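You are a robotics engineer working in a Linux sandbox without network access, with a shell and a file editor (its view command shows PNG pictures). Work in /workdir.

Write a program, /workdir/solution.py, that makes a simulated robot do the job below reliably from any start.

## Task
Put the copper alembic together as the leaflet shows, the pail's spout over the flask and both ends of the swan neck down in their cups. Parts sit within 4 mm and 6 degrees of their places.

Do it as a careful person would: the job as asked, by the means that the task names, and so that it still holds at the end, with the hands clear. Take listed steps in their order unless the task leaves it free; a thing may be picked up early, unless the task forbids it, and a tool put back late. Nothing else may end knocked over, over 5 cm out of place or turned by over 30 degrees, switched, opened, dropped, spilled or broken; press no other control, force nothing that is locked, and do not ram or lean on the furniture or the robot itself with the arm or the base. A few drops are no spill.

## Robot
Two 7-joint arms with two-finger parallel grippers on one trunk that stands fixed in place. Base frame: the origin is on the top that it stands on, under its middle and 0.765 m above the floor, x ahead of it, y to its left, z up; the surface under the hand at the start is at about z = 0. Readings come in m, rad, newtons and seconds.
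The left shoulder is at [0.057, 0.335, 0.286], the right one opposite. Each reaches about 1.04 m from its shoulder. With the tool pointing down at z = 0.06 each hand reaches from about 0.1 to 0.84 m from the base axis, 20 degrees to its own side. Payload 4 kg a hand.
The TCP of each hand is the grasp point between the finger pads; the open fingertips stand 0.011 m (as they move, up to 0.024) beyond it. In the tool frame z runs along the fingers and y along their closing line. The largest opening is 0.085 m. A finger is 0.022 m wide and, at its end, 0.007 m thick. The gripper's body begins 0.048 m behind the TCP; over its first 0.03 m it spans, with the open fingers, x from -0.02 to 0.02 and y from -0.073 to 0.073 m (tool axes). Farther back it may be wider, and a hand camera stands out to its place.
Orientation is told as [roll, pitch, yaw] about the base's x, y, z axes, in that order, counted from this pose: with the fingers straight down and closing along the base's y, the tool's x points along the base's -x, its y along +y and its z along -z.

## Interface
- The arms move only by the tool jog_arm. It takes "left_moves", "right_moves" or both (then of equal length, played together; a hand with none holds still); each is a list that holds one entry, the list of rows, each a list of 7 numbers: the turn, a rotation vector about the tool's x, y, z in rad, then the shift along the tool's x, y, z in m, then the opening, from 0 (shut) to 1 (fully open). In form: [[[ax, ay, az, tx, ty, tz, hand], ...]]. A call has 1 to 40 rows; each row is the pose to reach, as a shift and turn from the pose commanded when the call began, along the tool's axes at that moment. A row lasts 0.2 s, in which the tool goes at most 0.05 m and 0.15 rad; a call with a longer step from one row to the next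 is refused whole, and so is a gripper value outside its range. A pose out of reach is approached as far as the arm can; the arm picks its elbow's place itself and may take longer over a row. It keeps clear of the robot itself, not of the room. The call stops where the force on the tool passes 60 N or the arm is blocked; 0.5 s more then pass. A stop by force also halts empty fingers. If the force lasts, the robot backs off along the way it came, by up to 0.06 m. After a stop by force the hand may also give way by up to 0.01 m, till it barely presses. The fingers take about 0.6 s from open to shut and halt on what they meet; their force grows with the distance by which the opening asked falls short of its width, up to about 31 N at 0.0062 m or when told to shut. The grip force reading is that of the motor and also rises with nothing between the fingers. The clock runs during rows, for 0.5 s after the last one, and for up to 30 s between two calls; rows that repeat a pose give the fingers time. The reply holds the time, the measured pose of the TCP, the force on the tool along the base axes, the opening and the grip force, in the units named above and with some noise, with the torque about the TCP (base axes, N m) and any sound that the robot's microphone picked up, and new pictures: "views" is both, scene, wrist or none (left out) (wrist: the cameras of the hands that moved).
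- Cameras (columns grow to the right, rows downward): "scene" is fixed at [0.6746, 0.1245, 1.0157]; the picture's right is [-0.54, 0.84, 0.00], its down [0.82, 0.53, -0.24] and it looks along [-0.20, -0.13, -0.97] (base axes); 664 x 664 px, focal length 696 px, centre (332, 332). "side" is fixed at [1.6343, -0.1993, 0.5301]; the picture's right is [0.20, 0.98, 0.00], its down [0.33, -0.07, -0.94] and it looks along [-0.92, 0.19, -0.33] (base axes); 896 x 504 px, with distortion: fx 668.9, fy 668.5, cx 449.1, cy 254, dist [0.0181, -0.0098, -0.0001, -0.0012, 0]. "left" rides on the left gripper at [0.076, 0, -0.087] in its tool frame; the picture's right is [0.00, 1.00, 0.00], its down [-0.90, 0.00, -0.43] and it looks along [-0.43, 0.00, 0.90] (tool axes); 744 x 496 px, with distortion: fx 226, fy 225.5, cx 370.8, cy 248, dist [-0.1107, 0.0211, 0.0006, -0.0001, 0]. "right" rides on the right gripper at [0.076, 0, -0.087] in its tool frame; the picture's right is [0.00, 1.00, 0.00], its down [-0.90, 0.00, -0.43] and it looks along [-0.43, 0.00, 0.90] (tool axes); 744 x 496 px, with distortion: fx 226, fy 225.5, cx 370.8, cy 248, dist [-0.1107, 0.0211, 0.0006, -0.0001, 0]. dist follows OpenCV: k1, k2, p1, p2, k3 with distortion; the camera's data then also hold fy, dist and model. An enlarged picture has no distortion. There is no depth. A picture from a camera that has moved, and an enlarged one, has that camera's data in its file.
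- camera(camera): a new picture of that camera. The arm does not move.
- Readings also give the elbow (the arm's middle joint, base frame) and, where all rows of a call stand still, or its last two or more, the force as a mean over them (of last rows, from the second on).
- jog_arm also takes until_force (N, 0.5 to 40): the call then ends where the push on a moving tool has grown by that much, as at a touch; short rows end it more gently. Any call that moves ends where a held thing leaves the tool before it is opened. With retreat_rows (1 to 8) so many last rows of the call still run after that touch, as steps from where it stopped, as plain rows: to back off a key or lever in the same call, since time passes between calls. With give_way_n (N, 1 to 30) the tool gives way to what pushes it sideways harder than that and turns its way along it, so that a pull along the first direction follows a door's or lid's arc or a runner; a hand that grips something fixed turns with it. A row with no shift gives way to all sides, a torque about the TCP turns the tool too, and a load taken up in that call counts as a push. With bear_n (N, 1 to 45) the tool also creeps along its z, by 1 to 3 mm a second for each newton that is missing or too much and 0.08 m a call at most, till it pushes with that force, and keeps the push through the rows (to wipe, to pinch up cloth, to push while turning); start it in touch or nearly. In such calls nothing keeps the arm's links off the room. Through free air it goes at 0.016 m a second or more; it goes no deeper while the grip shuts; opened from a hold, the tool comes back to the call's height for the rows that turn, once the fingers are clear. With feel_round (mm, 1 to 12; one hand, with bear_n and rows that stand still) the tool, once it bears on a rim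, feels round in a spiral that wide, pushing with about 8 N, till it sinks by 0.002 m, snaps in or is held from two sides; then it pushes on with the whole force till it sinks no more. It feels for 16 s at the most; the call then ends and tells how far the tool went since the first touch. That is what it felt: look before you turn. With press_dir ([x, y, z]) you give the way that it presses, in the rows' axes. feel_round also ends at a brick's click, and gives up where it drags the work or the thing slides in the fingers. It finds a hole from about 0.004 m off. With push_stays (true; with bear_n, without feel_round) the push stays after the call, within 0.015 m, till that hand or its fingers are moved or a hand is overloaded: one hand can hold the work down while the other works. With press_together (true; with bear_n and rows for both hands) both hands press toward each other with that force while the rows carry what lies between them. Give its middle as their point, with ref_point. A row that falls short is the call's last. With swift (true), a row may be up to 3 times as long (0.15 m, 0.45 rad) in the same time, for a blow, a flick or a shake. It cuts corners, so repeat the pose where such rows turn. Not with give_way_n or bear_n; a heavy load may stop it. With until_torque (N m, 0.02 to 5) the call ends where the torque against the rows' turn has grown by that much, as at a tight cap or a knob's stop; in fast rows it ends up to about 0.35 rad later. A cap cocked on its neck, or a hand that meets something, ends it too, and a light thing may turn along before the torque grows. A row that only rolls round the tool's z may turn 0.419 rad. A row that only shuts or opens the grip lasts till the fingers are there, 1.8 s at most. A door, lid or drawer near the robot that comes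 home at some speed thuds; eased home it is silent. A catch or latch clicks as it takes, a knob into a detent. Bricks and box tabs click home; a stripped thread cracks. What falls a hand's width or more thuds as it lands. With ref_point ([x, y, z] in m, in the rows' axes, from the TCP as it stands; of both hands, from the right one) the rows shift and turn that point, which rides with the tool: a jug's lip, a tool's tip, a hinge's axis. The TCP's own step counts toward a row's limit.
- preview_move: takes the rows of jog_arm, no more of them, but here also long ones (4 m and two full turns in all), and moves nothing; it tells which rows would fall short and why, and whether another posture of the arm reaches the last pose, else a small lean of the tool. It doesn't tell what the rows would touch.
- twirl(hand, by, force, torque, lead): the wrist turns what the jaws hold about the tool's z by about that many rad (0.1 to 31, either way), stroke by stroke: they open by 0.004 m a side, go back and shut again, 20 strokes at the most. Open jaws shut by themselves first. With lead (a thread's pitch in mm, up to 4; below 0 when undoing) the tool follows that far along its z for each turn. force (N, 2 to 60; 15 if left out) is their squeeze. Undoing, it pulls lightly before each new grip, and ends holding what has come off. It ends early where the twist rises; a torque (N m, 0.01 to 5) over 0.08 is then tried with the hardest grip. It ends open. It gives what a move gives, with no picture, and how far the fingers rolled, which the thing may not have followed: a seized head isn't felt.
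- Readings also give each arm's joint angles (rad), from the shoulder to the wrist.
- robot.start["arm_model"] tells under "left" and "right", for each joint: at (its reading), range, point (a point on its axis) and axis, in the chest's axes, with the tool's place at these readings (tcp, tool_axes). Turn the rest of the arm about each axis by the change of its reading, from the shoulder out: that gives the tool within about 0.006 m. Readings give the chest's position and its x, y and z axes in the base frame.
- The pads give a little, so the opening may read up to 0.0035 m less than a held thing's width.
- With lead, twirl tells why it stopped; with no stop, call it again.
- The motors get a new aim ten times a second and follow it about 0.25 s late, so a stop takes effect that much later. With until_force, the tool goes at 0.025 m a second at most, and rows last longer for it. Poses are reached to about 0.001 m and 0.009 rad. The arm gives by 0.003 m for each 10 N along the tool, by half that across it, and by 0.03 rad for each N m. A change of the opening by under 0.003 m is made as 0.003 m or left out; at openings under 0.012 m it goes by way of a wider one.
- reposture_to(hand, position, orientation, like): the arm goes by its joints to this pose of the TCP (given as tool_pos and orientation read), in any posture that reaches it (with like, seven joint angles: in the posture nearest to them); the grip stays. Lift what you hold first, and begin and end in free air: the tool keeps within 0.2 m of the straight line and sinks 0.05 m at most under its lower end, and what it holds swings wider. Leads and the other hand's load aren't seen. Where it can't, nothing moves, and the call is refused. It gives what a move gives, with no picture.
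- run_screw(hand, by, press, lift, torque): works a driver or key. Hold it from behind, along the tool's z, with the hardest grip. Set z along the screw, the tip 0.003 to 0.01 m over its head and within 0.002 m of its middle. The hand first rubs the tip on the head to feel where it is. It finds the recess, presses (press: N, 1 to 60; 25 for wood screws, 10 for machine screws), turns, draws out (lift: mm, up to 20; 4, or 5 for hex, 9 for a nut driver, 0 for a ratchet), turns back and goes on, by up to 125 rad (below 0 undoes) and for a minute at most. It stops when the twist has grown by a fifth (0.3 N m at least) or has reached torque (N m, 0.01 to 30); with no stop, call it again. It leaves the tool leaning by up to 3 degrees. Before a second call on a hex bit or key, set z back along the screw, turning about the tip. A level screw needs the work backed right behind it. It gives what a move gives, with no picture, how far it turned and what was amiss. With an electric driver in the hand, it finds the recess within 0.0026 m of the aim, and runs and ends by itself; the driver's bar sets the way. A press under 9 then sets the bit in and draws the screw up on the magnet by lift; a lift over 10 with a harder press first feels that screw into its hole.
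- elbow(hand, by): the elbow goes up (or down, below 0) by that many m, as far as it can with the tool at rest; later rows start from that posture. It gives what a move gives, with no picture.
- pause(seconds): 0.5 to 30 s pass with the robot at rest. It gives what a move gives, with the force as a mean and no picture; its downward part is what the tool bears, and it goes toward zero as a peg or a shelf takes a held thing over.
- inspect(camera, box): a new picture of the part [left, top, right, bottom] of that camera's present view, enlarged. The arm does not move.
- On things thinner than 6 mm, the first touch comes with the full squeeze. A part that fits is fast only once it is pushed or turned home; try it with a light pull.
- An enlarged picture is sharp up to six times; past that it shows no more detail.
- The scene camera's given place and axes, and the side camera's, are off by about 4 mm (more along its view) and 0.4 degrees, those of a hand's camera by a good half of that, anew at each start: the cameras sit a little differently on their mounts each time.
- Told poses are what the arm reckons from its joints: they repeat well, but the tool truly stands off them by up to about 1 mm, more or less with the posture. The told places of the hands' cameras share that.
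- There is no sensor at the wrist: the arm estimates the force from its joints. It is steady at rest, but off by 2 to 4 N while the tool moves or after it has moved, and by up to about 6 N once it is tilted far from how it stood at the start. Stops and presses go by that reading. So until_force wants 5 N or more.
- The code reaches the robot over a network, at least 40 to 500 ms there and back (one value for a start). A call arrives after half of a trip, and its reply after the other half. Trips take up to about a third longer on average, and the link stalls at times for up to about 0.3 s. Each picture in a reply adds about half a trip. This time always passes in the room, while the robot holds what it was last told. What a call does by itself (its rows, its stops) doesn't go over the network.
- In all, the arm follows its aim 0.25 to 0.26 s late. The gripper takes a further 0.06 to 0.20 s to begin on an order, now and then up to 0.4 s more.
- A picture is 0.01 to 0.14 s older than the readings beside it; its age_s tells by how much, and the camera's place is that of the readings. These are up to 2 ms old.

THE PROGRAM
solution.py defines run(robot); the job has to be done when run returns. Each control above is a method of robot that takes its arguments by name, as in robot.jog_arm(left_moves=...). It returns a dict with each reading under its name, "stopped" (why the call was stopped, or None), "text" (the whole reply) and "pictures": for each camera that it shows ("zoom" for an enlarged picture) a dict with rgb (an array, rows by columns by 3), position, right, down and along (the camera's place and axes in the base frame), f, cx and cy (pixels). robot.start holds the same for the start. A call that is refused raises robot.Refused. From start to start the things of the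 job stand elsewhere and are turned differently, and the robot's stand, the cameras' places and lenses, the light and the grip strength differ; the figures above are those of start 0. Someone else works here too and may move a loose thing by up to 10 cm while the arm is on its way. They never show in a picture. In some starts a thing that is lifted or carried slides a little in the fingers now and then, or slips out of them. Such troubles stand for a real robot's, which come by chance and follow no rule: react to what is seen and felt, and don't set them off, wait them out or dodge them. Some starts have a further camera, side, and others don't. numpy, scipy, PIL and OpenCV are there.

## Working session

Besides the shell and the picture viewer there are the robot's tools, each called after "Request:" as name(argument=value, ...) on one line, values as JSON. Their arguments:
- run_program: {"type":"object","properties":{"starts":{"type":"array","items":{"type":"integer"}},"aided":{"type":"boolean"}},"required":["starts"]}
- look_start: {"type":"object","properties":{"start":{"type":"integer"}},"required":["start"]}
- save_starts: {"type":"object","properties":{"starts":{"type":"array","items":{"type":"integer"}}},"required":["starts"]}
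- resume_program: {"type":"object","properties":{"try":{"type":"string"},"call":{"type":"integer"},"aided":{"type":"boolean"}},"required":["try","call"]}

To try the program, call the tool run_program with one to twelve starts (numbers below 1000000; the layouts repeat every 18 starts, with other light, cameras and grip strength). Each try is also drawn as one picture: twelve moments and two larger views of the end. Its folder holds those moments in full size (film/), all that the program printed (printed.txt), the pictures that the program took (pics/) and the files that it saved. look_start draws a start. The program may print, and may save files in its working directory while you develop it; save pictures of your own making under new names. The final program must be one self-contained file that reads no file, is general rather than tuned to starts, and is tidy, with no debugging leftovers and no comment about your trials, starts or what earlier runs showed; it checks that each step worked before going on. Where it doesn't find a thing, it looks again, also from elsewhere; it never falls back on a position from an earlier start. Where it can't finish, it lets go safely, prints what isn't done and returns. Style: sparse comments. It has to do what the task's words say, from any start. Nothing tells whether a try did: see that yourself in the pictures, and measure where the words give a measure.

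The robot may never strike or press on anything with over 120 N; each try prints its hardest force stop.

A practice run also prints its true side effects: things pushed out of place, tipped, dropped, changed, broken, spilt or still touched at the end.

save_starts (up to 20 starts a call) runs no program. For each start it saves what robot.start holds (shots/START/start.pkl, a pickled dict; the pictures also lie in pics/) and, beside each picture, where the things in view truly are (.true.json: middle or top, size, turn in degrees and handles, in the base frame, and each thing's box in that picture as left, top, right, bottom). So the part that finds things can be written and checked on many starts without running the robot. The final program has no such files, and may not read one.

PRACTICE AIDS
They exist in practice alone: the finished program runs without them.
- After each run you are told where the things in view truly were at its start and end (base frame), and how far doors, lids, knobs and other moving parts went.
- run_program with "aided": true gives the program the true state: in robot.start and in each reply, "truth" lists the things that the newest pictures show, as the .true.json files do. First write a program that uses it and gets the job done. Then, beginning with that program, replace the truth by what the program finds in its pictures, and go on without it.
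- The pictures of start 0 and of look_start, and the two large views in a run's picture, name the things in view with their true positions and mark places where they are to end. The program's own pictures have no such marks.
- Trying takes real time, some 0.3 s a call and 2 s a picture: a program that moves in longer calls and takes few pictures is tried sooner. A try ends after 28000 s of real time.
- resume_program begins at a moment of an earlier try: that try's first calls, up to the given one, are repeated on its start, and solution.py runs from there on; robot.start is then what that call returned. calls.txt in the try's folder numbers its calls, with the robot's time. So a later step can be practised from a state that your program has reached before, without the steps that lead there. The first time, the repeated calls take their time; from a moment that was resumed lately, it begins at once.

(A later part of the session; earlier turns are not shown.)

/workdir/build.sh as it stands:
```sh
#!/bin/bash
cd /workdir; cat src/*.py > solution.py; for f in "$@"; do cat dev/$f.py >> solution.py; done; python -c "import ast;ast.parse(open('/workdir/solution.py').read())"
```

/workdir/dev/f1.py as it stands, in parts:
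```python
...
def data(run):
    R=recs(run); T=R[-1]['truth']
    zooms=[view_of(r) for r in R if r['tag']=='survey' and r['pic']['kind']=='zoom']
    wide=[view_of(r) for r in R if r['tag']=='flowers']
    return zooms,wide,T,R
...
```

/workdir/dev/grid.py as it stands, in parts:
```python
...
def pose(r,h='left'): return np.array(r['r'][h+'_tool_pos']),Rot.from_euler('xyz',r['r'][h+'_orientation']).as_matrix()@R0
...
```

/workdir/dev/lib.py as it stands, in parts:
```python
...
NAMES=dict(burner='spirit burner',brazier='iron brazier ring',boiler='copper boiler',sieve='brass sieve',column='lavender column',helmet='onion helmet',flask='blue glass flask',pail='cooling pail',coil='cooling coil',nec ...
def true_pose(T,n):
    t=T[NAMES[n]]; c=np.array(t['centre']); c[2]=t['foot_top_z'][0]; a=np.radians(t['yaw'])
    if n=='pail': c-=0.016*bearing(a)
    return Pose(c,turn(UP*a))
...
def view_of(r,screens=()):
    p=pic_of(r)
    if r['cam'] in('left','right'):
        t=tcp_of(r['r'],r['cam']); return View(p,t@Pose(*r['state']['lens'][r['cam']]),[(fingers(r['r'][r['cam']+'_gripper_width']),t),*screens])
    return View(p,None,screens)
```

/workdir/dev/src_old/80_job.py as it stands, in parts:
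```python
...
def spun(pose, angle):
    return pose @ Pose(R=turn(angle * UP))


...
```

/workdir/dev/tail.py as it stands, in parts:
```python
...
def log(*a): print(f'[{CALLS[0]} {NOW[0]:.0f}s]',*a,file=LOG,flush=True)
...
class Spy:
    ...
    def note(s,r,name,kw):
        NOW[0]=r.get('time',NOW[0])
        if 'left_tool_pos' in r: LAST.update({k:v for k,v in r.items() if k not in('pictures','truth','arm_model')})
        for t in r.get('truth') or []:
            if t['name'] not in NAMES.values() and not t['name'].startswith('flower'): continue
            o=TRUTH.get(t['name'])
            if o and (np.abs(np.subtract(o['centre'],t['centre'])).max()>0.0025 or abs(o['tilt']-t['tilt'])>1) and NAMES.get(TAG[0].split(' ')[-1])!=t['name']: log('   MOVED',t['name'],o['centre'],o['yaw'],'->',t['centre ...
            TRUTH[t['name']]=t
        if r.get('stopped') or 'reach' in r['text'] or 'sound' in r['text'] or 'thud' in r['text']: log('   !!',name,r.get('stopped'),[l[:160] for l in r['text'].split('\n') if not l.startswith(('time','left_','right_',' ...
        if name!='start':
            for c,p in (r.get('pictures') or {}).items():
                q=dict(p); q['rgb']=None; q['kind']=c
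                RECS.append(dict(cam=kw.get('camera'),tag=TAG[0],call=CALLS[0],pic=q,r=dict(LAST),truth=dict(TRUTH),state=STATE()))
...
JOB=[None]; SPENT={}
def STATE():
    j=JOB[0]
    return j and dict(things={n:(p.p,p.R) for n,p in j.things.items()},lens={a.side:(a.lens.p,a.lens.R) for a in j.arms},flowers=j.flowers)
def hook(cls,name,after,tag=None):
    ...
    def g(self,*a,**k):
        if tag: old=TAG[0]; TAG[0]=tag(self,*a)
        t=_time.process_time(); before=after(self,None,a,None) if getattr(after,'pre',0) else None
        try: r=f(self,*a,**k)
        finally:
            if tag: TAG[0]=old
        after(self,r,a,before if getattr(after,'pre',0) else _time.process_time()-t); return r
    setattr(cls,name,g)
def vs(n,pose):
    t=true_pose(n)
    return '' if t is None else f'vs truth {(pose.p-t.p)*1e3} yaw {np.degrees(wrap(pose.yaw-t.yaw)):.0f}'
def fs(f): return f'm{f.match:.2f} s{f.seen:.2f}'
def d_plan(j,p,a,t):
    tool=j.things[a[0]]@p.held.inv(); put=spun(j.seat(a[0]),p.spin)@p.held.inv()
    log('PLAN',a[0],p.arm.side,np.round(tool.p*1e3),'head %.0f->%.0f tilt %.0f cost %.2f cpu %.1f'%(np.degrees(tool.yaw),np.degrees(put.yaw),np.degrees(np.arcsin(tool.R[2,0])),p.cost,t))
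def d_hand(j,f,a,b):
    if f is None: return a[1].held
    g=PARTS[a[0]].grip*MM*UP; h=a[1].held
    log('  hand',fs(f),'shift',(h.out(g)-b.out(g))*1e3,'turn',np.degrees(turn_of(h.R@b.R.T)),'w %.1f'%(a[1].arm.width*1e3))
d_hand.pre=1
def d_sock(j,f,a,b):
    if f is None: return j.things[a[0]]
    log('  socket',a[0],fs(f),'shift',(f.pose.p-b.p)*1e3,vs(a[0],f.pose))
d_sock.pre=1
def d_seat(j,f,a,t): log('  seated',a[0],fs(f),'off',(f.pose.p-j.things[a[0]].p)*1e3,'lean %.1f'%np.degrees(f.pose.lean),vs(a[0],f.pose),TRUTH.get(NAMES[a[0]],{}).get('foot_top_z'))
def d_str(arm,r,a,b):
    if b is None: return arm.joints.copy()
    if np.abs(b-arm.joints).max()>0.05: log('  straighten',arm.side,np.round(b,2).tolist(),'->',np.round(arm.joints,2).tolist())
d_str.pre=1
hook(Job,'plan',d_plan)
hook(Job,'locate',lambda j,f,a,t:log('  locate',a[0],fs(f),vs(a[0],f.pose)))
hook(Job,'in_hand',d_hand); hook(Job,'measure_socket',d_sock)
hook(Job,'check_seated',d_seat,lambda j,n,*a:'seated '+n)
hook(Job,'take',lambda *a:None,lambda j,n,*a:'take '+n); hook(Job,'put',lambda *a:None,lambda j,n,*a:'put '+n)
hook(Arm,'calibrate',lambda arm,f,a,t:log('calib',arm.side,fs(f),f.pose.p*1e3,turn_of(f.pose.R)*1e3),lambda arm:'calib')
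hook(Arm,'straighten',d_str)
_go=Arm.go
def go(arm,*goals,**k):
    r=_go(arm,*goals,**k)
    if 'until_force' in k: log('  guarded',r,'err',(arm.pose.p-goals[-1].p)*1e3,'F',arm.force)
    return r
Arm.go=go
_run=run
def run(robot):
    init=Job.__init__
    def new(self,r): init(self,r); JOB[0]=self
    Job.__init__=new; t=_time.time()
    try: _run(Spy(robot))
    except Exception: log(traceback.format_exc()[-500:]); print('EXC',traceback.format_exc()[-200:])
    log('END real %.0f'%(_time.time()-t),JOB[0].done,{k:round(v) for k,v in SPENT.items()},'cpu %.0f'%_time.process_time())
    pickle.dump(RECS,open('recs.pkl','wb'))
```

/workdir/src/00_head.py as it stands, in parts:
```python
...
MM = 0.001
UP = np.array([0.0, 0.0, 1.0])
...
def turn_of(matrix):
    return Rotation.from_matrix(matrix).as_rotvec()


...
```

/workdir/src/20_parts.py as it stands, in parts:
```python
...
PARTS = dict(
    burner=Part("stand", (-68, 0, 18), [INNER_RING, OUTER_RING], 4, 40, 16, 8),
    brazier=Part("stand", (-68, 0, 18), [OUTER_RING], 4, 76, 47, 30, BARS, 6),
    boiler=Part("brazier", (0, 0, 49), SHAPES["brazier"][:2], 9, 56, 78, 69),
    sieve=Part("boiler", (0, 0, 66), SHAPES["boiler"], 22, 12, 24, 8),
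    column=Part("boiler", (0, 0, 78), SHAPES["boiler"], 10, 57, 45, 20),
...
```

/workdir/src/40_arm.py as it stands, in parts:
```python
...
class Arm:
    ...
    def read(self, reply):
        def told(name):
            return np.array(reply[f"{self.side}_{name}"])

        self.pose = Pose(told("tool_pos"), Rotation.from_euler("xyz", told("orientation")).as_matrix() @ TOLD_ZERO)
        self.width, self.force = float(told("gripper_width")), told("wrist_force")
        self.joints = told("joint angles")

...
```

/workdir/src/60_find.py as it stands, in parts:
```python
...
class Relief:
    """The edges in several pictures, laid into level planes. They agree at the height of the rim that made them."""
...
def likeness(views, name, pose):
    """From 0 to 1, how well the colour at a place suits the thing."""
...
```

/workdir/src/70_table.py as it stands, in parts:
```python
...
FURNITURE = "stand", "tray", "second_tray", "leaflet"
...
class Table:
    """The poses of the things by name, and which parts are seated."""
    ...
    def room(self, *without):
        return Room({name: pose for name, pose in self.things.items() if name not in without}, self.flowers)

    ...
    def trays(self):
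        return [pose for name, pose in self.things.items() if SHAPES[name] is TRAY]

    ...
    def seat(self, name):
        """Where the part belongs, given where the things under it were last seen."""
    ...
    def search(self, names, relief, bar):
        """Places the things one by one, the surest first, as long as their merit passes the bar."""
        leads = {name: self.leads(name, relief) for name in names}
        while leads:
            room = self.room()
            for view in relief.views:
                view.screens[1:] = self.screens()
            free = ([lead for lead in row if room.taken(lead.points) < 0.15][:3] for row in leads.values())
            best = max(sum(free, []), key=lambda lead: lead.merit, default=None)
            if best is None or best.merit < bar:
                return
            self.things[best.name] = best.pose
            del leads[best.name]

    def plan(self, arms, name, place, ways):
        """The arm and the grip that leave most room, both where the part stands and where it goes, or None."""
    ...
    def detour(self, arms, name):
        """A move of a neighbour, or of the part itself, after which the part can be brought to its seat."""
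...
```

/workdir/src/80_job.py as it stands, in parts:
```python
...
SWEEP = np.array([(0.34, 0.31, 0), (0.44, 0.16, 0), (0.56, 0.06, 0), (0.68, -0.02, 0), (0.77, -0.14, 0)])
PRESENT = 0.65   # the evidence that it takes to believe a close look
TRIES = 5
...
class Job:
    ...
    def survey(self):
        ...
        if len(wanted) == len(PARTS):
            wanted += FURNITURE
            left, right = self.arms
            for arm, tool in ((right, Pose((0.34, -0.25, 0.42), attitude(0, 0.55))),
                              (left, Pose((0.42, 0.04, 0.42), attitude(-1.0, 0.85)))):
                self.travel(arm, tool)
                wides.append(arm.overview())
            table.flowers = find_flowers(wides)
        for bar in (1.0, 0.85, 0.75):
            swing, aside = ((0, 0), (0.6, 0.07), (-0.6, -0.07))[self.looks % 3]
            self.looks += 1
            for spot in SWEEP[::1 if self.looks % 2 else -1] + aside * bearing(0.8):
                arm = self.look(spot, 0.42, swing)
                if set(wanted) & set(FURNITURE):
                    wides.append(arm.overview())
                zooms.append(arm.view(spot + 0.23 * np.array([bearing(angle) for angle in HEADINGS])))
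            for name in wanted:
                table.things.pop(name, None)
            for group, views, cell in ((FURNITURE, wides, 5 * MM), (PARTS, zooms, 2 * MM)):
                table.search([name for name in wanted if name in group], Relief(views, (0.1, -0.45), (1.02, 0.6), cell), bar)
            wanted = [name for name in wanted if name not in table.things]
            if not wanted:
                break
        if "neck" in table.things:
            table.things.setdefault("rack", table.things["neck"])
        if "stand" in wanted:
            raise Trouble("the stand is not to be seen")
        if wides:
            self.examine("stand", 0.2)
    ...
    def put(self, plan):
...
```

```bash
cd /workdir && python - <<'EOF'
def sub(path,a,b,count=1):
    s=open(path).read(); assert a in s,(path,a); open(path,'w').write(s.replace(a,b,count))
sub('src/70_table.py','''            room = self.room()
            for view''','''            room = self.room("rack")
            for view''')
sub('src/80_job.py','''            for group, views, cell in ((FURNITURE, wides, 5 * MM), (PARTS, zooms, 2 * MM)):
                table.search([name for name in wanted if name in group], Relief(views, (0.1, -0.45), (1.02, 0.6), cell), bar)
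''','''            table.search([name for name in wanted if name in FURNITURE], Relief(wides, *AREA, 5 * MM), bar)
            if len(table.trays()) == 2 or bar == MERITS[-1]:
                table.search([name for name in wanted if name in PARTS], Relief(zooms, *AREA, 2 * MM), bar)
''')
sub('src/80_job.py','for bar in (1.0, 0.85, 0.75):','for bar in MERITS:')
sub('src/80_job.py','PRESENT = 0.65 ','''AREA = (0.1, -0.45), (1.02, 0.6)
MERITS = 1.0, 0.85, 0.75   # what a find needs after one, two and three sweeps
PRESENT = 0.65           ''')
s=open('dev/tail.py').read()
head=s[:s.index('def d_plan')]
head=head.replace("and NAMES.get(TAG[0].split(' ')[-1])!=t['name']: log(","and not (JOB[0] and JOB[0].carried and NAMES[JOB[0].carried.name]==t['name']) and not (t['name']==JUST[0] and not JUST.__setitem__(0,None)): log(")
head=head.replace("LAST={}","LAST={}; JUST=[None]",1)
head=head.replace("j.things.items()","j.table.things.items()").replace("flowers=j.flowers","flowers=j.table.flowers,held=j.carried and (j.carried.name,j.carried.held.p.copy(),j.carried.held.R.copy())")
head=head.replace("f'm{f.match:.2f} s{f.seen:.2f}'","f'e{f.evidence:.2f} s{f.seen:.2f}'")
head=head.replace("        try: r=f(self,*a,**k)\n","        try: r=f(self,*a,**k)\n        except Trouble as e:\n            if not getattr(e,'told',0): e.told=1; log('TROUBLE in',name,':',e)\n            raise\n")
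tail='''def d_plan(j,p,a,t):
    if p is None: return log('PLAN',a[1],'none cpu %.1f'%t)
    tool=p.tool(j.things[p.name]); put=p.tool(a[2].spun(p.spin))
    log('PLAN',p.name,p.arm.side,np.round(tool.p*1e3),'head %.0f->%.0f tilt %.0f cost %.2f cpu %.1f'%(np.degrees(tool.yaw),np.degrees(put.yaw),np.degrees(np.arcsin(tool.R[2,0])),p.cost,t))
def d_hand(j,f,a,b):
    if b is None: return a[0].held
    g=PARTS[a[0].name].grip*MM*UP; h=a[0].held; d=(h.out(g)-b.out(g))*1e3; r=np.degrees(turn_of(h.R@b.R.T))
    log('  hand',fs(f),'shift',d,'turn',r,'w %.1f'%(a[0].arm.width*1e3),'SLID' if max(np.abs(d).max()/1.5,np.abs(r).max())>1 else '')
d_hand.pre=1
def d_bel(j,f,a,b):
    if b is None: log('  see',TAG[0],':',a[0],fs(a[1]),'shift',(a[1].pose.p-j.table.things[a[0]].p)*1e3,vs(a[0],a[1].pose)); return 1
d_bel.pre=1
FITS=[]
_refine=refine
def refine(*a,**k):
    f=_refine(*a,**k); FITS[:]=[f,a[0]]; return f
def d_seat(j,r,a,t):
    f=FITS[0]; log('  sits',a[0],r,fs(f),'tint %.2f'%likeness(FITS[1],a[0],f.pose),'off',(f.pose.p-j.table.seat(a[0]).p)*1e3,'lean %.1f'%np.degrees(f.pose.lean),vs(a[0],f.pose),TRUTH.get(NAMES[a[0]],{}).get('foot_top_z'))
def d_str(arm,r,a,b):
    if b is None: return arm.joints.copy()
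    if np.abs(b-arm.joints).max()>0.05: log('  straighten',arm.side,np.round(b,2).tolist(),'->',np.round(arm.joints,2).tolist())
d_str.pre=1
LEADS=[]
_leads=Table.leads
def leads(self,*a):
    r=_leads(self,*a); LEADS.extend(r); return r
Table.leads=leads
def d_search(tb,r,a,t):
    out=[]
    for n in a[0]:
        L=sorted([l for l in LEADS if l.name==n and 'merit' in l.__dict__],key=lambda l:-l.merit)
        mine=[l for l in L if tb.things.get(n) is l.pose]; tp=true_pose(n)
        l=(mine or L or [None])[0]
        if l is None: out.append(n+' NOLEAD'); continue
        e=0 if tp is None else np.linalg.norm(l.pose.p-tp.p)*1e3
        out.append(f'{n[:4]} {l.merit*100:.0f}'+('' if mine else ' MISS')+(f' E{e:.0f}' if e>3 else ''))
    LEADS.clear()
    if out: log('SEARCH',a[2],'|'.join(out),'cpu %.0f'%t)
nop=lambda *a:None
hook(Table,'plan',d_plan); hook(Table,'search',d_search); hook(Table,'detour',lambda j,r,a,t:log('DETOUR',r[0].name,r[1].p*1e3,'cpu %.0f'%t))
hook(Job,'believe',d_bel); hook(Job,'in_hand',d_hand); hook(Job,'sits',d_seat,lambda j,n,*a:'sits '+n)
hook(Job,'take',nop,lambda j,p:'take '+p.name); hook(Job,'put',nop,lambda j,p:'put '+p.name)
hook(Job,'examine',nop,lambda j,n,*a:'examine '+n); hook(Job,'survey',nop,lambda j:'survey'); hook(Job,'audit',nop,lambda j:'audit')
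hook(Job,'free_hands',nop,lambda j:'free'); hook(Job,'mount',nop); hook(Job,'look',lambda j,r,a,t:t>1 and log('  look cpu %.1f'%t))
def d_rel(j,r,a,b):
    if b is None: JUST[0]=NAMES[a[0].name]; return 1
d_rel.pre=1
hook(Job,'release',d_rel)
hook(Arm,'calibrate',lambda arm,f,a,t:log('calib',arm.side,fs(f),f.pose.p*1e3,turn_of(f.pose.R)*1e3),lambda arm:'calib')
hook(Arm,'straighten',d_str)
_go=Arm.go
def go(arm,*goals,**k):
    r=_go(arm,*goals,**k)
    if 'until_force' in k: log('  guarded',r,'err',(arm.pose.p-goals[-1].p)*1e3,'F',arm.force)
    return r
Arm.go=go
_run=run
def run(robot):
    init=Job.__init__
    def new(self,r): init(self,r); JOB[0]=self
    Job.__init__=new; t=_time.time()
    try: _run(Spy(robot))
    except Exception: log(traceback.format_exc()[-900:]); print('EXC',traceback.format_exc()[-300:])
    log('END real %.0f'%(_time.time()-t),JOB[0].table.seated,{k:round(v) for k,v in SPENT.items()},'cpu %.0f'%_time.process_time())
    pickle.dump(RECS,open('recs.pkl','wb'))
'''
open('dev/tail.py','w').write(head+tail)
EOF
sed -n 1,48p dev/tail.py | cut -c1-260 | sed -n 14,26p; ./build.sh tail
cat > dev/t4.py <<'EOF'
from lib import *
import time
def load(k):
    class Rb: start=pickle.load(open(f'/workdir/shots/{k}/start.pkl','rb'))
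    T={}
    for f in glob.glob(f'/workdir/shots/{k}/pics/*.true.json'): T.update({t['name']:t for t in json.load(open(f))['things']})
    return Job(Rb),T
if __name__=='__main__':
  from f1 import RUNS,data
  try: F=pickle.load(open('/workdir/dev/furn.pkl','rb'))
  except FileNotFoundError: F={}
  for run in RUNS[int(sys.argv[1]):int(sys.argv[2])]:
    zooms,wide,T,R=data(run); k=int(run[-2:])%18; j,_=load(0); tb=j.table; t=time.time()
    wides=wide[1:]+[view_of(r) for r in R if r['tag']=='survey' and r['pic']['kind']!='zoom']
    tb.search(FURNITURE,Relief(wides,*AREA,5*MM),0.75)
    miss=[n for n in FURNITURE if n not in tb.things]
    pickle.dump({n:(p.p,p.R) for n,p in tb.things.items()},open(f'/workdir/dev/furn{k}.pkl','wb'))
    tb.things.update({n:true_pose(T,n) for n in PARTS}); tb.things['rack']=tb.things['neck']; tb.flowers=np.array(T['flower bunch']['centre'][:2]); out=[]
    for n in PARTS:
        p=tb.plan(j.arms,n,tb.seat(n),PARTS[n].ways)
        if p is None:
            try:
                q,spot=tb.detour(j.arms,n); out.append(f'DETOUR {q.name} {np.round(spot.p*1e3)} {q.cost:.1f}'); tb.things[q.name]=spot; p=tb.plan(j.arms,n,tb.seat(n),PARTS[n].ways)
            except Trouble as e: out.append(n+' NONE')
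        if p: out.append(f"{n[:3]} {p.arm.side[0]}{np.degrees(np.arcsin(p.tool(tb.things[n]).R[2,0])):.0f} {p.cost:.1f}")
        tb.things[n]=tb.seat(n); tb.seated.append(n)
    print(k,miss,'|'.join(out),'%.0f'%(time.time()-t),flush=True)
EOF
export OMP_NUM_THREADS=1 OPENBLAS_NUM_THREADS=1; cd dev; (python t4.py 0 9 > /tmp/a.txt 2>&1 & python t4.py 9 18 > /tmp/b.txt 2>&1; wait); cat /tmp/a.txt /tmp/b.txt
```

```text
class Spy:
    def __init__(s,robot): s.robot=robot; s.start=robot.start; s.Refused=robot.Refused; s.note(robot.start,'start',{})
    def note(s,r,name,kw):
        NOW[0]=r.get('time',NOW[0])
        if 'left_tool_pos' in r: LAST.update({k:v for k,v in r.items() if k not in('pictures','truth','arm_model')})
        for t in r.get('truth') or []:
            if t['name'] not in NAMES.values() and not t['name'].startswith('flower'): continue
            o=TRUTH.get(t['name'])
            if o and (np.abs(np.subtract(o['centre'],t['centre'])).max()>0.0025 or abs(o['tilt']-t['tilt'])>1) and not (JOB[0] and JOB[0].carried and NAMES[JOB[0].carried.name]==t['name']) and not (t['name']==JUST[0] and not JUST.__setitem__(0,None)): log('   
            TRUTH[t['name']]=t
        if r.get('stopped') or 'reach' in r['text'] or 'sound' in r['text'] or 'thud' in r['text']: log('   !!',name,r.get('stopped'),[l[:160] for l in r['text'].split('\n') if not l.startswith(('time','left_','right_','chest','stopped','left joints','right jo
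        if name!='start':
            for c,p in (r.get('pictures') or {}).items():
0 [] bur r20 1.0|bra l0 0.0|boi r10 -0.0|sie l0 0.9|col r-10 0.1|hel r0 -0.0|fla l10 0.3|pai l0 -0.1|coi l0 -0.0|nec l0 -0.0 17
3 [] bur r20 1.0|bra l10 0.0|boi r10 0.0|sie r0 0.9|col r-10 0.1|hel r0 -0.0|fla l10 0.3|pai l0 0.2|coi l0 0.1|nec l0 -0.0 16
4 [] DETOUR boiler [579.  98.   0.] 0.1|bur r30 2.0|bra r20 0.4|boi l10 0.0|sie l0 1.0|col r-10 0.2|hel r0 -0.0|fla l0 0.0|pai l0 0.0|coi l0 0.1|nec l10 0.0 14
5 [] bur l0 0.3|bra r20 0.4|boi r20 0.1|sie l10 1.4|col r20 0.2|hel r0 -0.0|fla l0 0.0|pai l0 0.1|coi l0 -0.0|nec l0 -0.0 14
6 [] bur l0 0.3|bra r20 0.2|boi r10 0.0|sie r20 1.9|col r0 0.0|hel r0 -0.1|fla l10 -0.0|pai l0 -0.0|coi l0 0.1|nec l0 0.0 15
7 [] bur r0 0.2|bra l20 0.2|boi r20 0.1|sie l0 1.0|col r10 0.0|hel r0 -0.0|fla r10 0.4|pai l0 -0.0|coi l0 -0.1|nec l0 -0.0 17
1 [] bur r20 1.3|bra r20 0.2|boi r10 -0.0|sie r0 1.0|col r-10 0.1|hel r0 -0.1|fla l10 -0.0|pai l0 0.1|coi l0 0.1|nec l10 0.0 17
2 [] bur r10 0.5|bra l10 0.1|boi r10 0.0|sie r0 0.9|col r-10 0.1|hel r0 -0.0|fla l0 0.1|pai l0 -0.1|coi l-10 0.2|nec l0 -0.0 16
8 [] bur r0 0.1|bra l30 0.4|boi r20 0.1|sie r-10 1.4|col r20 0.1|hel r0 -0.0|fla l10 0.2|pai l0 -0.1|coi l0 -0.1|nec l10 0.0 15
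9 [] bur r0 0.1|bra r10 0.1|boi r10 -0.0|sie r0 0.9|col l10 0.1|hel r0 -0.0|fla l10 0.2|pai l0 0.2|coi l0 -0.1|nec l0 -0.0 17
10 [] bur l0 0.2|bra r20 0.4|boi r20 0.1|sie r30 2.2|col r10 0.0|hel r0 -0.0|fla l10 0.4|pai l0 0.0|coi l0 0.1|nec l0 -0.0 16
11 [] bur l0 0.1|bra l40 1.0|boi r20 0.2|sie l0 0.9|col r20 0.2|hel r0 0.0|fla r10 0.5|pai l0 -0.1|coi l0 -0.0|nec l0 -0.1 16
12 [] bur l30 1.5|bra l0 0.0|boi r20 0.2|sie l10 1.5|col r20 0.3|hel r0 0.0|fla l10 0.2|pai l0 -0.2|coi l0 0.1|nec l0 -0.1 16
13 [] bur l40 3.5|bra l20 0.1|boi r20 0.2|sie l0 0.9|col r20 0.3|hel r0 0.0|fla l10 0.1|pai l0 -0.1|coi l0 -0.1|nec l0 -0.1 18
14 [] bur r20 1.0|bra r0 0.1|boi r10 -0.0|sie l0 1.1|col r-10 0.1|hel r0 -0.1|fla l10 0.2|pai l0 -0.0|coi l0 0.2|nec l10 0.0 18
15 [] bur r0 0.1|bra l10 0.1|boi r10 -0.0|sie r0 0.9|col r-10 0.1|hel r0 -0.1|fla l10 0.2|pai l0 -0.1|coi l0 0.3|nec l0 0.0 15
16 [] bur l10 0.5|bra r30 0.5|boi r20 0.1|sie r0 1.0|col r-10 0.2|hel r0 -0.0|fla l0 0.1|pai l0 -0.0|coi l0 0.0|nec l0 -0.0 16
17 [] bur r20 1.0|bra r10 0.1|boi r10 -0.0|sie l0 0.9|col r-10 0.1|hel r0 -0.0|fla l10 0.0|pai l0 -0.1|coi l0 0.2|nec l0 -0.0 16
```

Request:
run_program(starts=[2,9,4,13], aided=true)

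```text
start 2: the program ran to its end; ended at 672 s after 284 calls; force stops 0; side effects: none; picture: runs/013_start2/film.png
truly, at the start (base frame, m): alembic stand middle [0.44, -0.042, 0.049], turned 135.0 degrees; spirit burner middle [0.749, -0.055, 0.028], turned -175.0 degrees; onion helmet middle [0.623, -0.156, 0.042], turned 133.0 degrees; iron brazier ring middle [0.707, 0.053, 0.029], turned -149.0 degrees; lavender column middle [0.682, -0.244, 0.038], turned 133.0 degrees; copper boiler middle [0.765, -0.173, 0.052], turned 133.0 degrees; swan neck middle [0.276, 0.139, 0.075], turned 134.0 degrees; brass sieve middle [0.591, -0.039, 0.015], turned 126.0 degrees; cooling coil middle [0.283, 0.308, 0.061], turned -32.0 degrees; cooling pail middle [0.454, 0.257, 0.046], turned 147.0 degrees; blue glass flask middle [0.358, 0.218, 0.036], turned 154.0 degrees; alembic leaflet middle [0.271, -0.212, 0.133], turned 140.0 degrees; alembic part tray middle [0.345, 0.247, 0.043], turned 134.0 degrees; flower bunch middle [0.57, -0.456, 0.254], turned 45.0 degrees; flower jug middle [0.598, -0.458, 0.101], turned -5.0 degrees; alembic part tray middle [0.74, -0.142, 0.007], turned 133.0 degrees
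truly, at the end (base frame, m): alembic stand middle [0.44, -0.042, 0.049], turned 135.0 degrees; spirit burner middle [0.488, -0.091, 0.038], turned -175.0 degrees; onion helmet middle [0.489, -0.092, 0.229], turned 134.0 degrees; iron brazier ring middle [0.488, -0.091, 0.047], turned -168.0 degrees; lavender column middle [0.489, -0.092, 0.175], turned 178.0 degrees; copper boiler middle [0.488, -0.091, 0.111], turned 148.0 degrees; swan neck middle [0.276, 0.139, 0.075], turned 134.0 degrees; brass sieve middle [0.489, -0.092, 0.148], turned 127.0 degrees; cooling coil middle [0.283, 0.308, 0.061], turned -32.0 degrees; cooling pail middle [0.398, 0.001, 0.13], turned 135.0 degrees; blue glass flask middle [0.368, 0.03, 0.046], turned 153.0 degrees; alembic leaflet middle [0.27, -0.214, 0.133], turned 140.0 degrees; flower bunch middle [0.57, -0.456, 0.254], turned 45.0 degrees; alembic part tray middle [0.345, 0.247, 0.043], turned 134.0 degrees
Setback: the pail does not sit right.
Setback: the right arm was stopped on its way.
Setback: the right arm was stopped on its way.
Setback: the right arm was stopped on its way.
Setback: the right arm was stopped on its way.
Setback: the right arm was stopped on its way.
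Not in place: coil, neck.

start 9: the program ran to its end; ended at 710 s after 303 calls; force stops 1, the hardest at 73 N; side effects: none; picture: runs/013_start9/film.png
truly, at the start (base frame, m): alembic stand middle [0.44, -0.04, 0.049], turned 135.0 degrees; spirit burner middle [0.597, 0.011, 0.02], turned 145.0 degrees; onion helmet middle [0.608, -0.163, 0.042], turned 134.0 degrees; iron brazier ring middle [0.752, -0.039, 0.037], turned 134.0 degrees; lavender column middle [0.685, 0.046, 0.03], turned 78.0 degrees; copper boiler middle [0.729, -0.21, 0.052], turned 122.0 degrees; swan neck middle [0.274, 0.141, 0.075], turned 134.0 degrees; brass sieve middle [0.68, -0.094, 0.023], turned 134.0 degrees; cooling coil middle [0.363, 0.164, 0.061], turned 134.0 degrees; cooling pail middle [0.476, 0.288, 0.046], turned 8.0 degrees; blue glass flask middle [0.309, 0.281, 0.036], turned 11.0 degrees; alembic leaflet middle [0.264, -0.227, 0.133], turned 123.0 degrees; alembic part tray middle [0.344, 0.249, 0.043], turned 134.0 degrees; flower bunch middle [0.57, -0.456, 0.254], turned 45.0 degrees; flower jug middle [0.598, -0.458, 0.101], turned -5.0 degrees; alembic part tray middle [0.725, -0.148, 0.007], turned 134.0 degrees
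truly, at the end (base frame, m): alembic stand middle [0.44, -0.04, 0.049], turned 135.0 degrees; spirit burner middle [0.487, -0.088, 0.038], turned 138.0 degrees; onion helmet middle [0.486, -0.089, 0.229], turned 136.0 degrees; iron brazier ring middle [0.487, -0.088, 0.047], turned 135.0 degrees; lavender column middle [0.486, -0.088, 0.175], turned 77.0 degrees; copper boiler middle [0.486, -0.088, 0.111], turned 152.0 degrees; swan neck middle [0.274, 0.141, 0.075], turned 134.0 degrees; brass sieve middle [0.486, -0.088, 0.148], turned 134.0 degrees; cooling coil middle [0.363, 0.164, 0.061], turned 134.0 degrees; cooling pail middle [0.398, 0.003, 0.13], turned 135.0 degrees; blue glass flask middle [0.368, 0.032, 0.046], turned 71.0 degrees; alembic leaflet middle [0.264, -0.227, 0.133], turned 123.0 degrees; alembic part tray middle [0.344, 0.249, 0.043], turned 134.0 degrees; flower bunch middle [0.57, -0.456, 0.254], turned 45.0 degrees
truly, parts that move: giftbox right back ear turns from 90 (shut) to 0 (open) degrees: 0 at the start, 0 to 0 on the way, 0 at the end; giftbox right inner wall turns from 90 (shut) to 0 (open) degrees: 0 at the start, 0 to 0 on the way, 0 at the end; giftbox right wall top turns from 90 (shut) to 0 (open) degrees: 0 at the start, 0 to 0 on the way, 0 at the end; giftbox right front ear turns from 90 (shut) to 0 (open) degrees: 0 at the start, 0 to 0 on the way, 0 at the end
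Setback: the left arm was stopped on its way.
Setback: the coil is not where it was.
Setback: the right arm was stopped on its way.
Setback: the right arm was stopped on its way.
Setback: the right arm was stopped on its way.
Setback: the right arm was stopped on its way.
The arms stay where they are: the right arm was stopped on its way.
Not in place: coil, neck.

start 4: the program ran to its end; ended at 688 s after 339 calls; force stops 0; side effects: none; picture: runs/013_start4/film.png
truly, at the start (base frame, m): alembic stand middle [0.526, -0.036, 0.049], turned 137.0 degrees; spirit burner middle [0.902, -0.115, 0.028], turned 134.0 degrees; onion helmet middle [0.678, -0.163, 0.042], turned 134.0 degrees; iron brazier ring middle [0.823, -0.039, 0.037], turned 134.0 degrees; lavender column middle [0.739, -0.251, 0.038], turned 134.0 degrees; copper boiler middle [0.821, -0.179, 0.052], turned 134.0 degrees; swan neck middle [0.349, 0.132, 0.075], turned 137.0 degrees; brass sieve middle [0.705, 0.037, 0.015], turned -88.0 degrees; cooling coil middle [0.378, 0.331, 0.061], turned -59.0 degrees; cooling pail middle [0.495, 0.212, 0.046], turned -141.0 degrees; blue glass flask middle [0.33, 0.246, 0.036], turned 29.0 degrees; alembic leaflet middle [0.337, -0.22, 0.133], turned 130.0 degrees; alembic part tray middle [0.413, 0.244, 0.043], turned 137.0 degrees; flower bunch middle [0.641, -0.456, 0.254], turned 45.0 degrees
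truly, at the end (base frame, m): alembic stand middle [0.526, -0.036, 0.049], turned 137.0 degrees; spirit burner middle [0.576, -0.082, 0.038], turned -164.0 degrees; onion helmet middle [0.576, -0.08, 0.229], turned 135.0 degrees; iron brazier ring middle [0.576, -0.082, 0.047], turned -164.0 degrees; lavender column middle [0.576, -0.08, 0.175], turned 137.0 degrees; copper boiler middle [0.576, -0.081, 0.111], turned 166.0 degrees; swan neck middle [0.535, -0.044, 0.251], turned 138.0 degrees; brass sieve middle [0.577, -0.08, 0.148], turned -86.0 degrees; cooling coil middle [0.493, -0.006, 0.147], turned 136.0 degrees; cooling pail middle [0.482, 0.005, 0.13], turned 136.0 degrees; blue glass flask middle [0.452, 0.035, 0.046], turned 32.0 degrees; alembic leaflet middle [0.337, -0.22, 0.133], turned 130.0 degrees; alembic part tray middle [0.413, 0.244, 0.043], turned 137.0 degrees; flower bunch middle [0.641, -0.456, 0.254], turned 45.0 degrees
Setback: the brazier does not go in.
Setback: the neck does not sit right.
The alembic is put together.

start 13: the program ran to its end; ended at 954 s after 408 calls; force stops 0; side effects: none; picture: runs/013_start13/film.png
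truly, at the start (base frame, m): alembic stand middle [0.486, 0.072, 0.049], turned 135.0 degrees; spirit burner middle [0.867, -0.009, 0.028], turned 134.0 degrees; onion helmet middle [0.643, -0.057, 0.042], turned 134.0 degrees; iron brazier ring middle [0.787, 0.067, 0.037], turned 134.0 degrees; lavender column middle [0.703, -0.145, 0.038], turned 134.0 degrees; copper boiler middle [0.786, -0.073, 0.052], turned 134.0 degrees; swan neck middle [0.31, 0.247, 0.075], turned 134.0 degrees; brass sieve middle [0.719, 0.175, 0.015], turned -87.0 degrees; cooling coil middle [0.483, 0.339, 0.061], turned 145.0 degrees; cooling pail middle [0.419, 0.427, 0.046], turned -155.0 degrees; blue glass flask middle [0.325, 0.366, 0.036], turned -166.0 degrees; flower bunch middle [0.606, -0.35, 0.254], turned 45.0 degrees; teapot lid middle [0.711, -0.69, 0.146], turned 45.0 degrees; alembic part tray middle [0.379, 0.355, 0.043], turned 134.0 degrees; flower jug middle [0.633, -0.352, 0.101], turned -5.0 degrees; teapot middle [0.715, -0.685, 0.074], turned 41.0 degrees
truly, at the end (base frame, m): alembic stand middle [0.486, 0.072, 0.049], turned 135.0 degrees; spirit burner middle [0.533, 0.024, 0.038], turned 74.0 degrees; onion helmet middle [0.536, 0.026, 0.229], turned 132.0 degrees; iron brazier ring middle [0.535, 0.025, 0.047], turned 136.0 degrees; lavender column middle [0.536, 0.025, 0.175], turned 179.0 degrees; copper boiler middle [0.536, 0.025, 0.111], turned -166.0 degrees; swan neck middle [0.496, 0.063, 0.251], turned 136.0 degrees; brass sieve middle [0.536, 0.026, 0.148], turned -87.0 degrees; cooling coil middle [0.454, 0.103, 0.147], turned 141.0 degrees; cooling pail middle [0.443, 0.114, 0.13], turned 135.0 degrees; blue glass flask middle [0.413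, 0.144, 0.046], turned -136.0 degrees; flower bunch middle [0.606, -0.35, 0.254], turned 45.0 degrees; alembic part tray middle [0.379, 0.355, 0.043], turned 134.0 degrees; alembic leaflet middle [0.328, -0.061, 0.133], turned 134.0 degrees
Setback: the coil is not where it was.
Setback: the neck does not go in.
Setback: the neck does not sit right.
Setback: the neck does not go in.
Setback: the right arm was stopped on its way.
Setback: the right arm was stopped on its way.
Not in place: coil.
```

```bash
cd /workdir && cut -c1-230 runs/013_start2/log.txt | grep -v "see take\|guarded True\|  hand e\|see put" | head -80
```

```text
[5 13s]   straighten left [-0.69, -0.32, -0.5, 1.87, -0.15, 1.56, 0.22] -> [0.07, -0.27, -0.01, 1.88, -0.01, 1.54, -0.08]
[6 13s] calib left e1.72 s1.00 [ 0.9 -1.3 -0.1] [-2.4 -0.2  1.6]
[11 27s]   straighten right [-0.71, -0.32, -0.51, 1.87, -0.16, 1.56, 0.23] -> [0.06, -0.27, -0.02, 1.88, -0.0, 1.53, -0.08]
[12 27s] calib right e1.75 s1.00 [-2.6 -0.5  2.2] [-0.3 -0.2 -0.6]
[14 32s]   straighten right [0.08, -0.44, -0.24, 1.94, 0.07, 1.11, -0.34] -> [0.55, -0.42, -0.02, 1.94, 0.3, 1.16, -0.62]
[17 37s]   straighten right [0.57, -0.3, 0.31, 1.89, 0.09, 1.54, -0.27] -> [0.1, -0.27, 0.0, 1.88, 0.0, 1.53, -0.09]
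[35 70s] SEARCH 1.0 stan 153|tray 149|seco 116|leaf 207 cpu 13
[35 70s] SEARCH 1.0 burn 155|braz 171|boil 158|siev 158|colu 194|helm 157|flas 98 MISS|pail 156|coil 131|neck 135 cpu 17
[46 121s] SEARCH 0.85 flas 119 cpu 2
[48 130s]   straighten left [0.4, 0.44, -0.52, 1.76, 0.32, 0.84, -0.29] -> [0.76, 0.38, -0.02, 1.78, 0.0, 0.8, 0.0]
[49 130s]   see examine stand : stand e1.19 s1.00 shift [ 0.8 -0.4 -0. ] vs truth [ 0.2 -0.5 -0. ] yaw -0
[49 130s] PLAN burner right [747. -57.  40.] head 30->30 tilt 10 cost 0.54 cpu 0.5
[51 138s]   straighten left [0.52, -0.3, 0.28, 1.89, 0.08, 1.54, -0.25] -> [0.1, -0.27, -0.0, 1.88, 0.0, 1.53, -0.09]
[58 154s]    MOVED spirit burner [0.749, -0.055, 0.028] -175.0 -> [0.751, -0.058, 0.028] -175.0 0
[65 168s]    !! jog_arm stopped in row 4 (right hand): the force on the tool changed by as much as was asked; the commanded pose now lies on the row's line, as far along as the tool got [] at [0.484, -0.0934, 0.0504] rows 4
[65 168s]   guarded False err [ 0.6 -1.   2.1] F [-2.1  2.9  0.9]
[69 173s]   sits burner True e1.38 s1.00 tint 0.49 off [ 1.5 -1.   1.7] lean 0.8 vs truth [1.  0.1 1.7] yaw 175 [0.018, 0.057]
[71 177s]   see examine brazier : brazier e1.13 s1.00 shift [-0.3  0.3 -0. ] vs truth [-0.5 -0.5 -0. ] yaw -179
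[71 177s] PLAN brazier left [705.  53.  55.] head -30->-47 tilt 10 cost 0.07 cpu 0.1
[89 218s]   sits brazier True e1.03 s1.00 tint 0.93 off [ 0.9 -0.4  0.1] lean 0.0 vs truth [-0.2 -0.1  0.1] yaw -178 [0.018, 0.076]
[89 218s] PLAN boiler right [ 763. -174.   99.] head -0->15 tilt 10 cost 0.02 cpu 0.1
[108 263s]   sits boiler True e1.50 s1.00 tint 0.30 off [ 0.7 -0.8  0.2] lean 0.1 vs truth [ 0.5 -0.6  0.2] yaw -133 [0.067, 0.155]
[108 263s] PLAN sieve right [591. -39.  42.] head 30->30 tilt -0 cost 0.90 cpu 1.1
[126 296s]   sits sieve True e1.43 s0.77 tint 0.29 off [ 1.  -1.   0.3] lean 0.1 vs truth [ 0.4 -0.5  0.3] yaw -127 [0.133, 0.162]
[126 296s] PLAN column right [ 678. -242.   65.] head -30->15 tilt 20 cost 0.12 cpu 0.2
[143 329s]   sits column True e1.39 s1.00 tint 0.33 off [ 0.4 -0.5  0.4] lean 0.2 vs truth [-0.1  0.1  0.4] yaw -133 [0.145, 0.205]
[143 329s] PLAN helmet right [ 623. -156.   87.] head 30->30 tilt -0 cost -0.04 cpu 0.2
[161 362s]   sits helmet True e1.35 s1.00 tint 0.85 off [ 0.6 -0.7  0.4] lean 0.0 vs truth [ 0.8 -0.3  0.4] yaw -134 [0.195, 0.263]
[161 362s] PLAN flask left [359. 218.  45.] head -45->-45 tilt 0 cost 0.05 cpu 0.3
[179 399s]   sits flask True e1.40 s0.65 tint 0.27 off [ 0.4 -0.2  0.7] lean 0.2 vs truth [ 0.3 -0.4  0.7] yaw -153 [0.018, 0.074]
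[181 403s]   see examine pail : pail e1.68 s1.00 shift [-0.2  0.8  0. ] vs truth [ 0.1 -0.5  0. ] yaw -0
[181 403s] PLAN pail left [468. 248.  82.] head -0->-12 tilt 0 cost -0.08 cpu 0.2
[198 433s]   sits pail None e1.41 s0.92 tint 0.00 off [ 1.1 -0.2  0.8] lean 0.5 vs truth [ 0.8 -0.7  0.8] yaw -0 [0.092, 0.167]
[198 433s] TROUBLE in put : the pail does not sit right
[200 439s]   straighten left [1.76, 0.2, 0.59, 2.27, 0.96, 0.48, -1.74] -> [1.25, 0.18, -0.0, 2.26, 1.09, 0.6, -1.88]
[201 439s]   sits pail True e1.34 s1.00 tint 0.35 off [-0.  -0.2  0.8] lean 0.1 vs truth [-0.3 -0.7  0.8] yaw -0 [0.092, 0.167]
[203 445s]   straighten left [0.35, 0.3, -0.54, 1.85, 0.21, 0.87, -0.2] -> [0.74, 0.25, -0.02, 1.86, 0.0, 0.85, -0.0]
[204 445s]   see examine pail : pail e1.69 s1.00 shift [ 0.4 -0.3  0. ] vs truth [ 0.1 -0.9  0. ] yaw -0
[206 453s]   straighten left [2.05, 0.68, 0.86, 2.14, 0.3, 0.52, -1.82] -> [1.46, 0.55, 0.01, 2.11, 0.94, 0.82, -2.46]
[207 453s]   sits flask True e1.50 s1.00 tint 0.49 off [-0.6 -0.4  1.1] lean 0.1 vs truth [-0.5 -0.2  1.1] yaw -153 [0.018, 0.074]
[209 460s]   straighten left [0.13, 0.18, -0.74, 1.93, 0.34, 0.45, -0.3] -> [0.74, 0.12, -0.03, 1.94, 0.01, 0.44, -0.01]
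[210 460s]   sits helmet True e1.37 s1.00 tint 0.78 off [ 0.8 -1.1  0.3] lean 0.4 vs truth [ 1.  -0.8  0.3] yaw -134 [0.195, 0.263]
[212 468s]   straighten left [0.49, -0.41, 0.35, 2.12, 0.02, 1.27, 0.74] -> [-0.09, -0.36, 0.02, 2.11, -0.15, 1.3, 1.05]
[222 490s] SEARCH 1.0 coil 122|neck 122 cpu 13
[223 511s]    !! jog_arm None ['right hand out of reach, approached as far as the arm can: row 28 (row 28: the arm would meet the other arm; short by 0.006 m and 0.017 rad)'] at [0.28, 0.2348, 0.1758] rows 31
[223 511s] TROUBLE in look : the right arm was stopped on its way
[225 517s]   straighten right [1.64, 0.17, 0.46, 2.31, 1.04, 0.52, -1.85] -> [1.24, 0.17, -0.01, 2.3, 1.12, 0.6, -1.93]
[226 517s]   sits pail True e1.37 s0.97 tint 0.30 off [-0.5  0.   1.4] lean 0.5 vs truth [-0.8 -0.5  1.4] yaw -1 [0.092, 0.167]
[228 523s]   straighten right [0.35, 0.26, -0.47, 1.9, 0.16, 0.84, -0.15] -> [0.71, 0.22, -0.03, 1.91, 0.01, 0.83, 0.0]
[229 523s]   see examine pail : pail e1.64 s1.00 shift [0.4 0.3 0. ] vs truth [ 0.2 -0.3  0. ] yaw -0
[231 531s]   straighten right [2.11, 0.64, 1.04, 2.44, 0.44, -0.1, -1.38] -> [1.32, 0.45, -0.06, 2.41, 1.72, 0.56, -2.65]
[232 531s]   sits flask True e1.54 s1.00 tint 0.58 off [-0.1 -0.3  1.5] lean 0.2 vs truth [ 0.  -0.   1.5] yaw -153 [0.018, 0.074]
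[234 539s]   straighten right [1.25, -0.2, 0.63, 2.23, 0.38, 0.45, -0.37] -> [0.52, -0.14, 0.02, 2.21, 0.0, 0.43, 0.01]
[235 539s]   sits helmet True e1.35 s1.00 tint 0.81 off [-0.1 -1.   0.3] lean 0.2 vs truth [ 0.1 -0.7  0.3] yaw -134 [0.195, 0.263]
[244 556s] TROUBLE in look : the right arm was stopped on its way
[245 560s] TROUBLE in look : the right arm was stopped on its way
[247 564s]   straighten right [1.88, 0.19, 0.74, 2.32, 0.97, 0.47, -1.78] -> [1.23, 0.17, -0.02, 2.29, 1.1, 0.6, -1.92]
[248 564s]   sits pail True e1.39 s0.99 tint 0.23 off [-0.7 -0.1  1.8] lean 0.6 vs truth [-0.9 -0.7  1.8] yaw -1 [0.092, 0.167]
[250 570s]   straighten right [0.35, 0.26, -0.48, 1.9, 0.18, 0.83, -0.17] -> [0.69, 0.22, -0.05, 1.91, 0.01, 0.83, -0.01]
[251 570s]   see examine pail : pail e1.61 s1.00 shift [0.3 0.4 0. ] vs truth [ 0.  -0.2  0. ] yaw -0
[253 579s]   straighten right [2.11, 0.64, 1.04, 2.45, 0.43, -0.1, -1.35] -> [1.32, 0.45, -0.06, 2.42, 1.74, 0.56, -2.66]
[254 579s]   sits flask True e1.53 s1.00 tint 0.61 off [-0.3 -0.4  0.9] lean 0.2 vs truth [-0.1 -0.1  0.9] yaw -153 [0.018, 0.074]
[256 584s]   sits helmet True e1.36 s1.00 tint 0.78 off [ 0.1 -0.9  0.4] lean 0.3 vs truth [ 0.3 -0.6  0.4] yaw -134 [0.195, 0.263]
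[258 591s]   straighten right [0.61, -0.31, 0.34, 1.89, 0.1, 1.54, -0.29] -> [0.1, -0.27, 0.0, 1.88, 0.0, 1.53, -0.09]
[269 616s] SEARCH 1.0 coil 107|neck 59 MISS E280 cpu 13
[279 645s] SEARCH 0.85 neck 152 cpu 13
[280 659s]    !! jog_arm None ['right hand out of reach, approached as far as the arm can: row 4 (row 4: the arm would meet the other arm; short by 0.009 m and 0.035 rad)'] at [0.2537, 0.2362, 0.2955] rows 9
[280 659s] TROUBLE in look : the right arm was stopped on its way
[281 664s] TROUBLE in look : the right arm was stopped on its way
[283 671s]   straighten right [0.95, -0.37, 0.52, 1.9, 0.18, 1.56, -0.46] -> [0.1, -0.27, 0.0, 1.88, 0.0, 1.53, -0.1]
[284 672s] END real 991 ['burner', 'brazier', 'boiler', 'sieve', 'column', 'pail', 'flask', 'helmet'] {'jog_arm': 702, 'reposture_to': 55, 'inspect': 98, 'camera': 12} cpu 100
```

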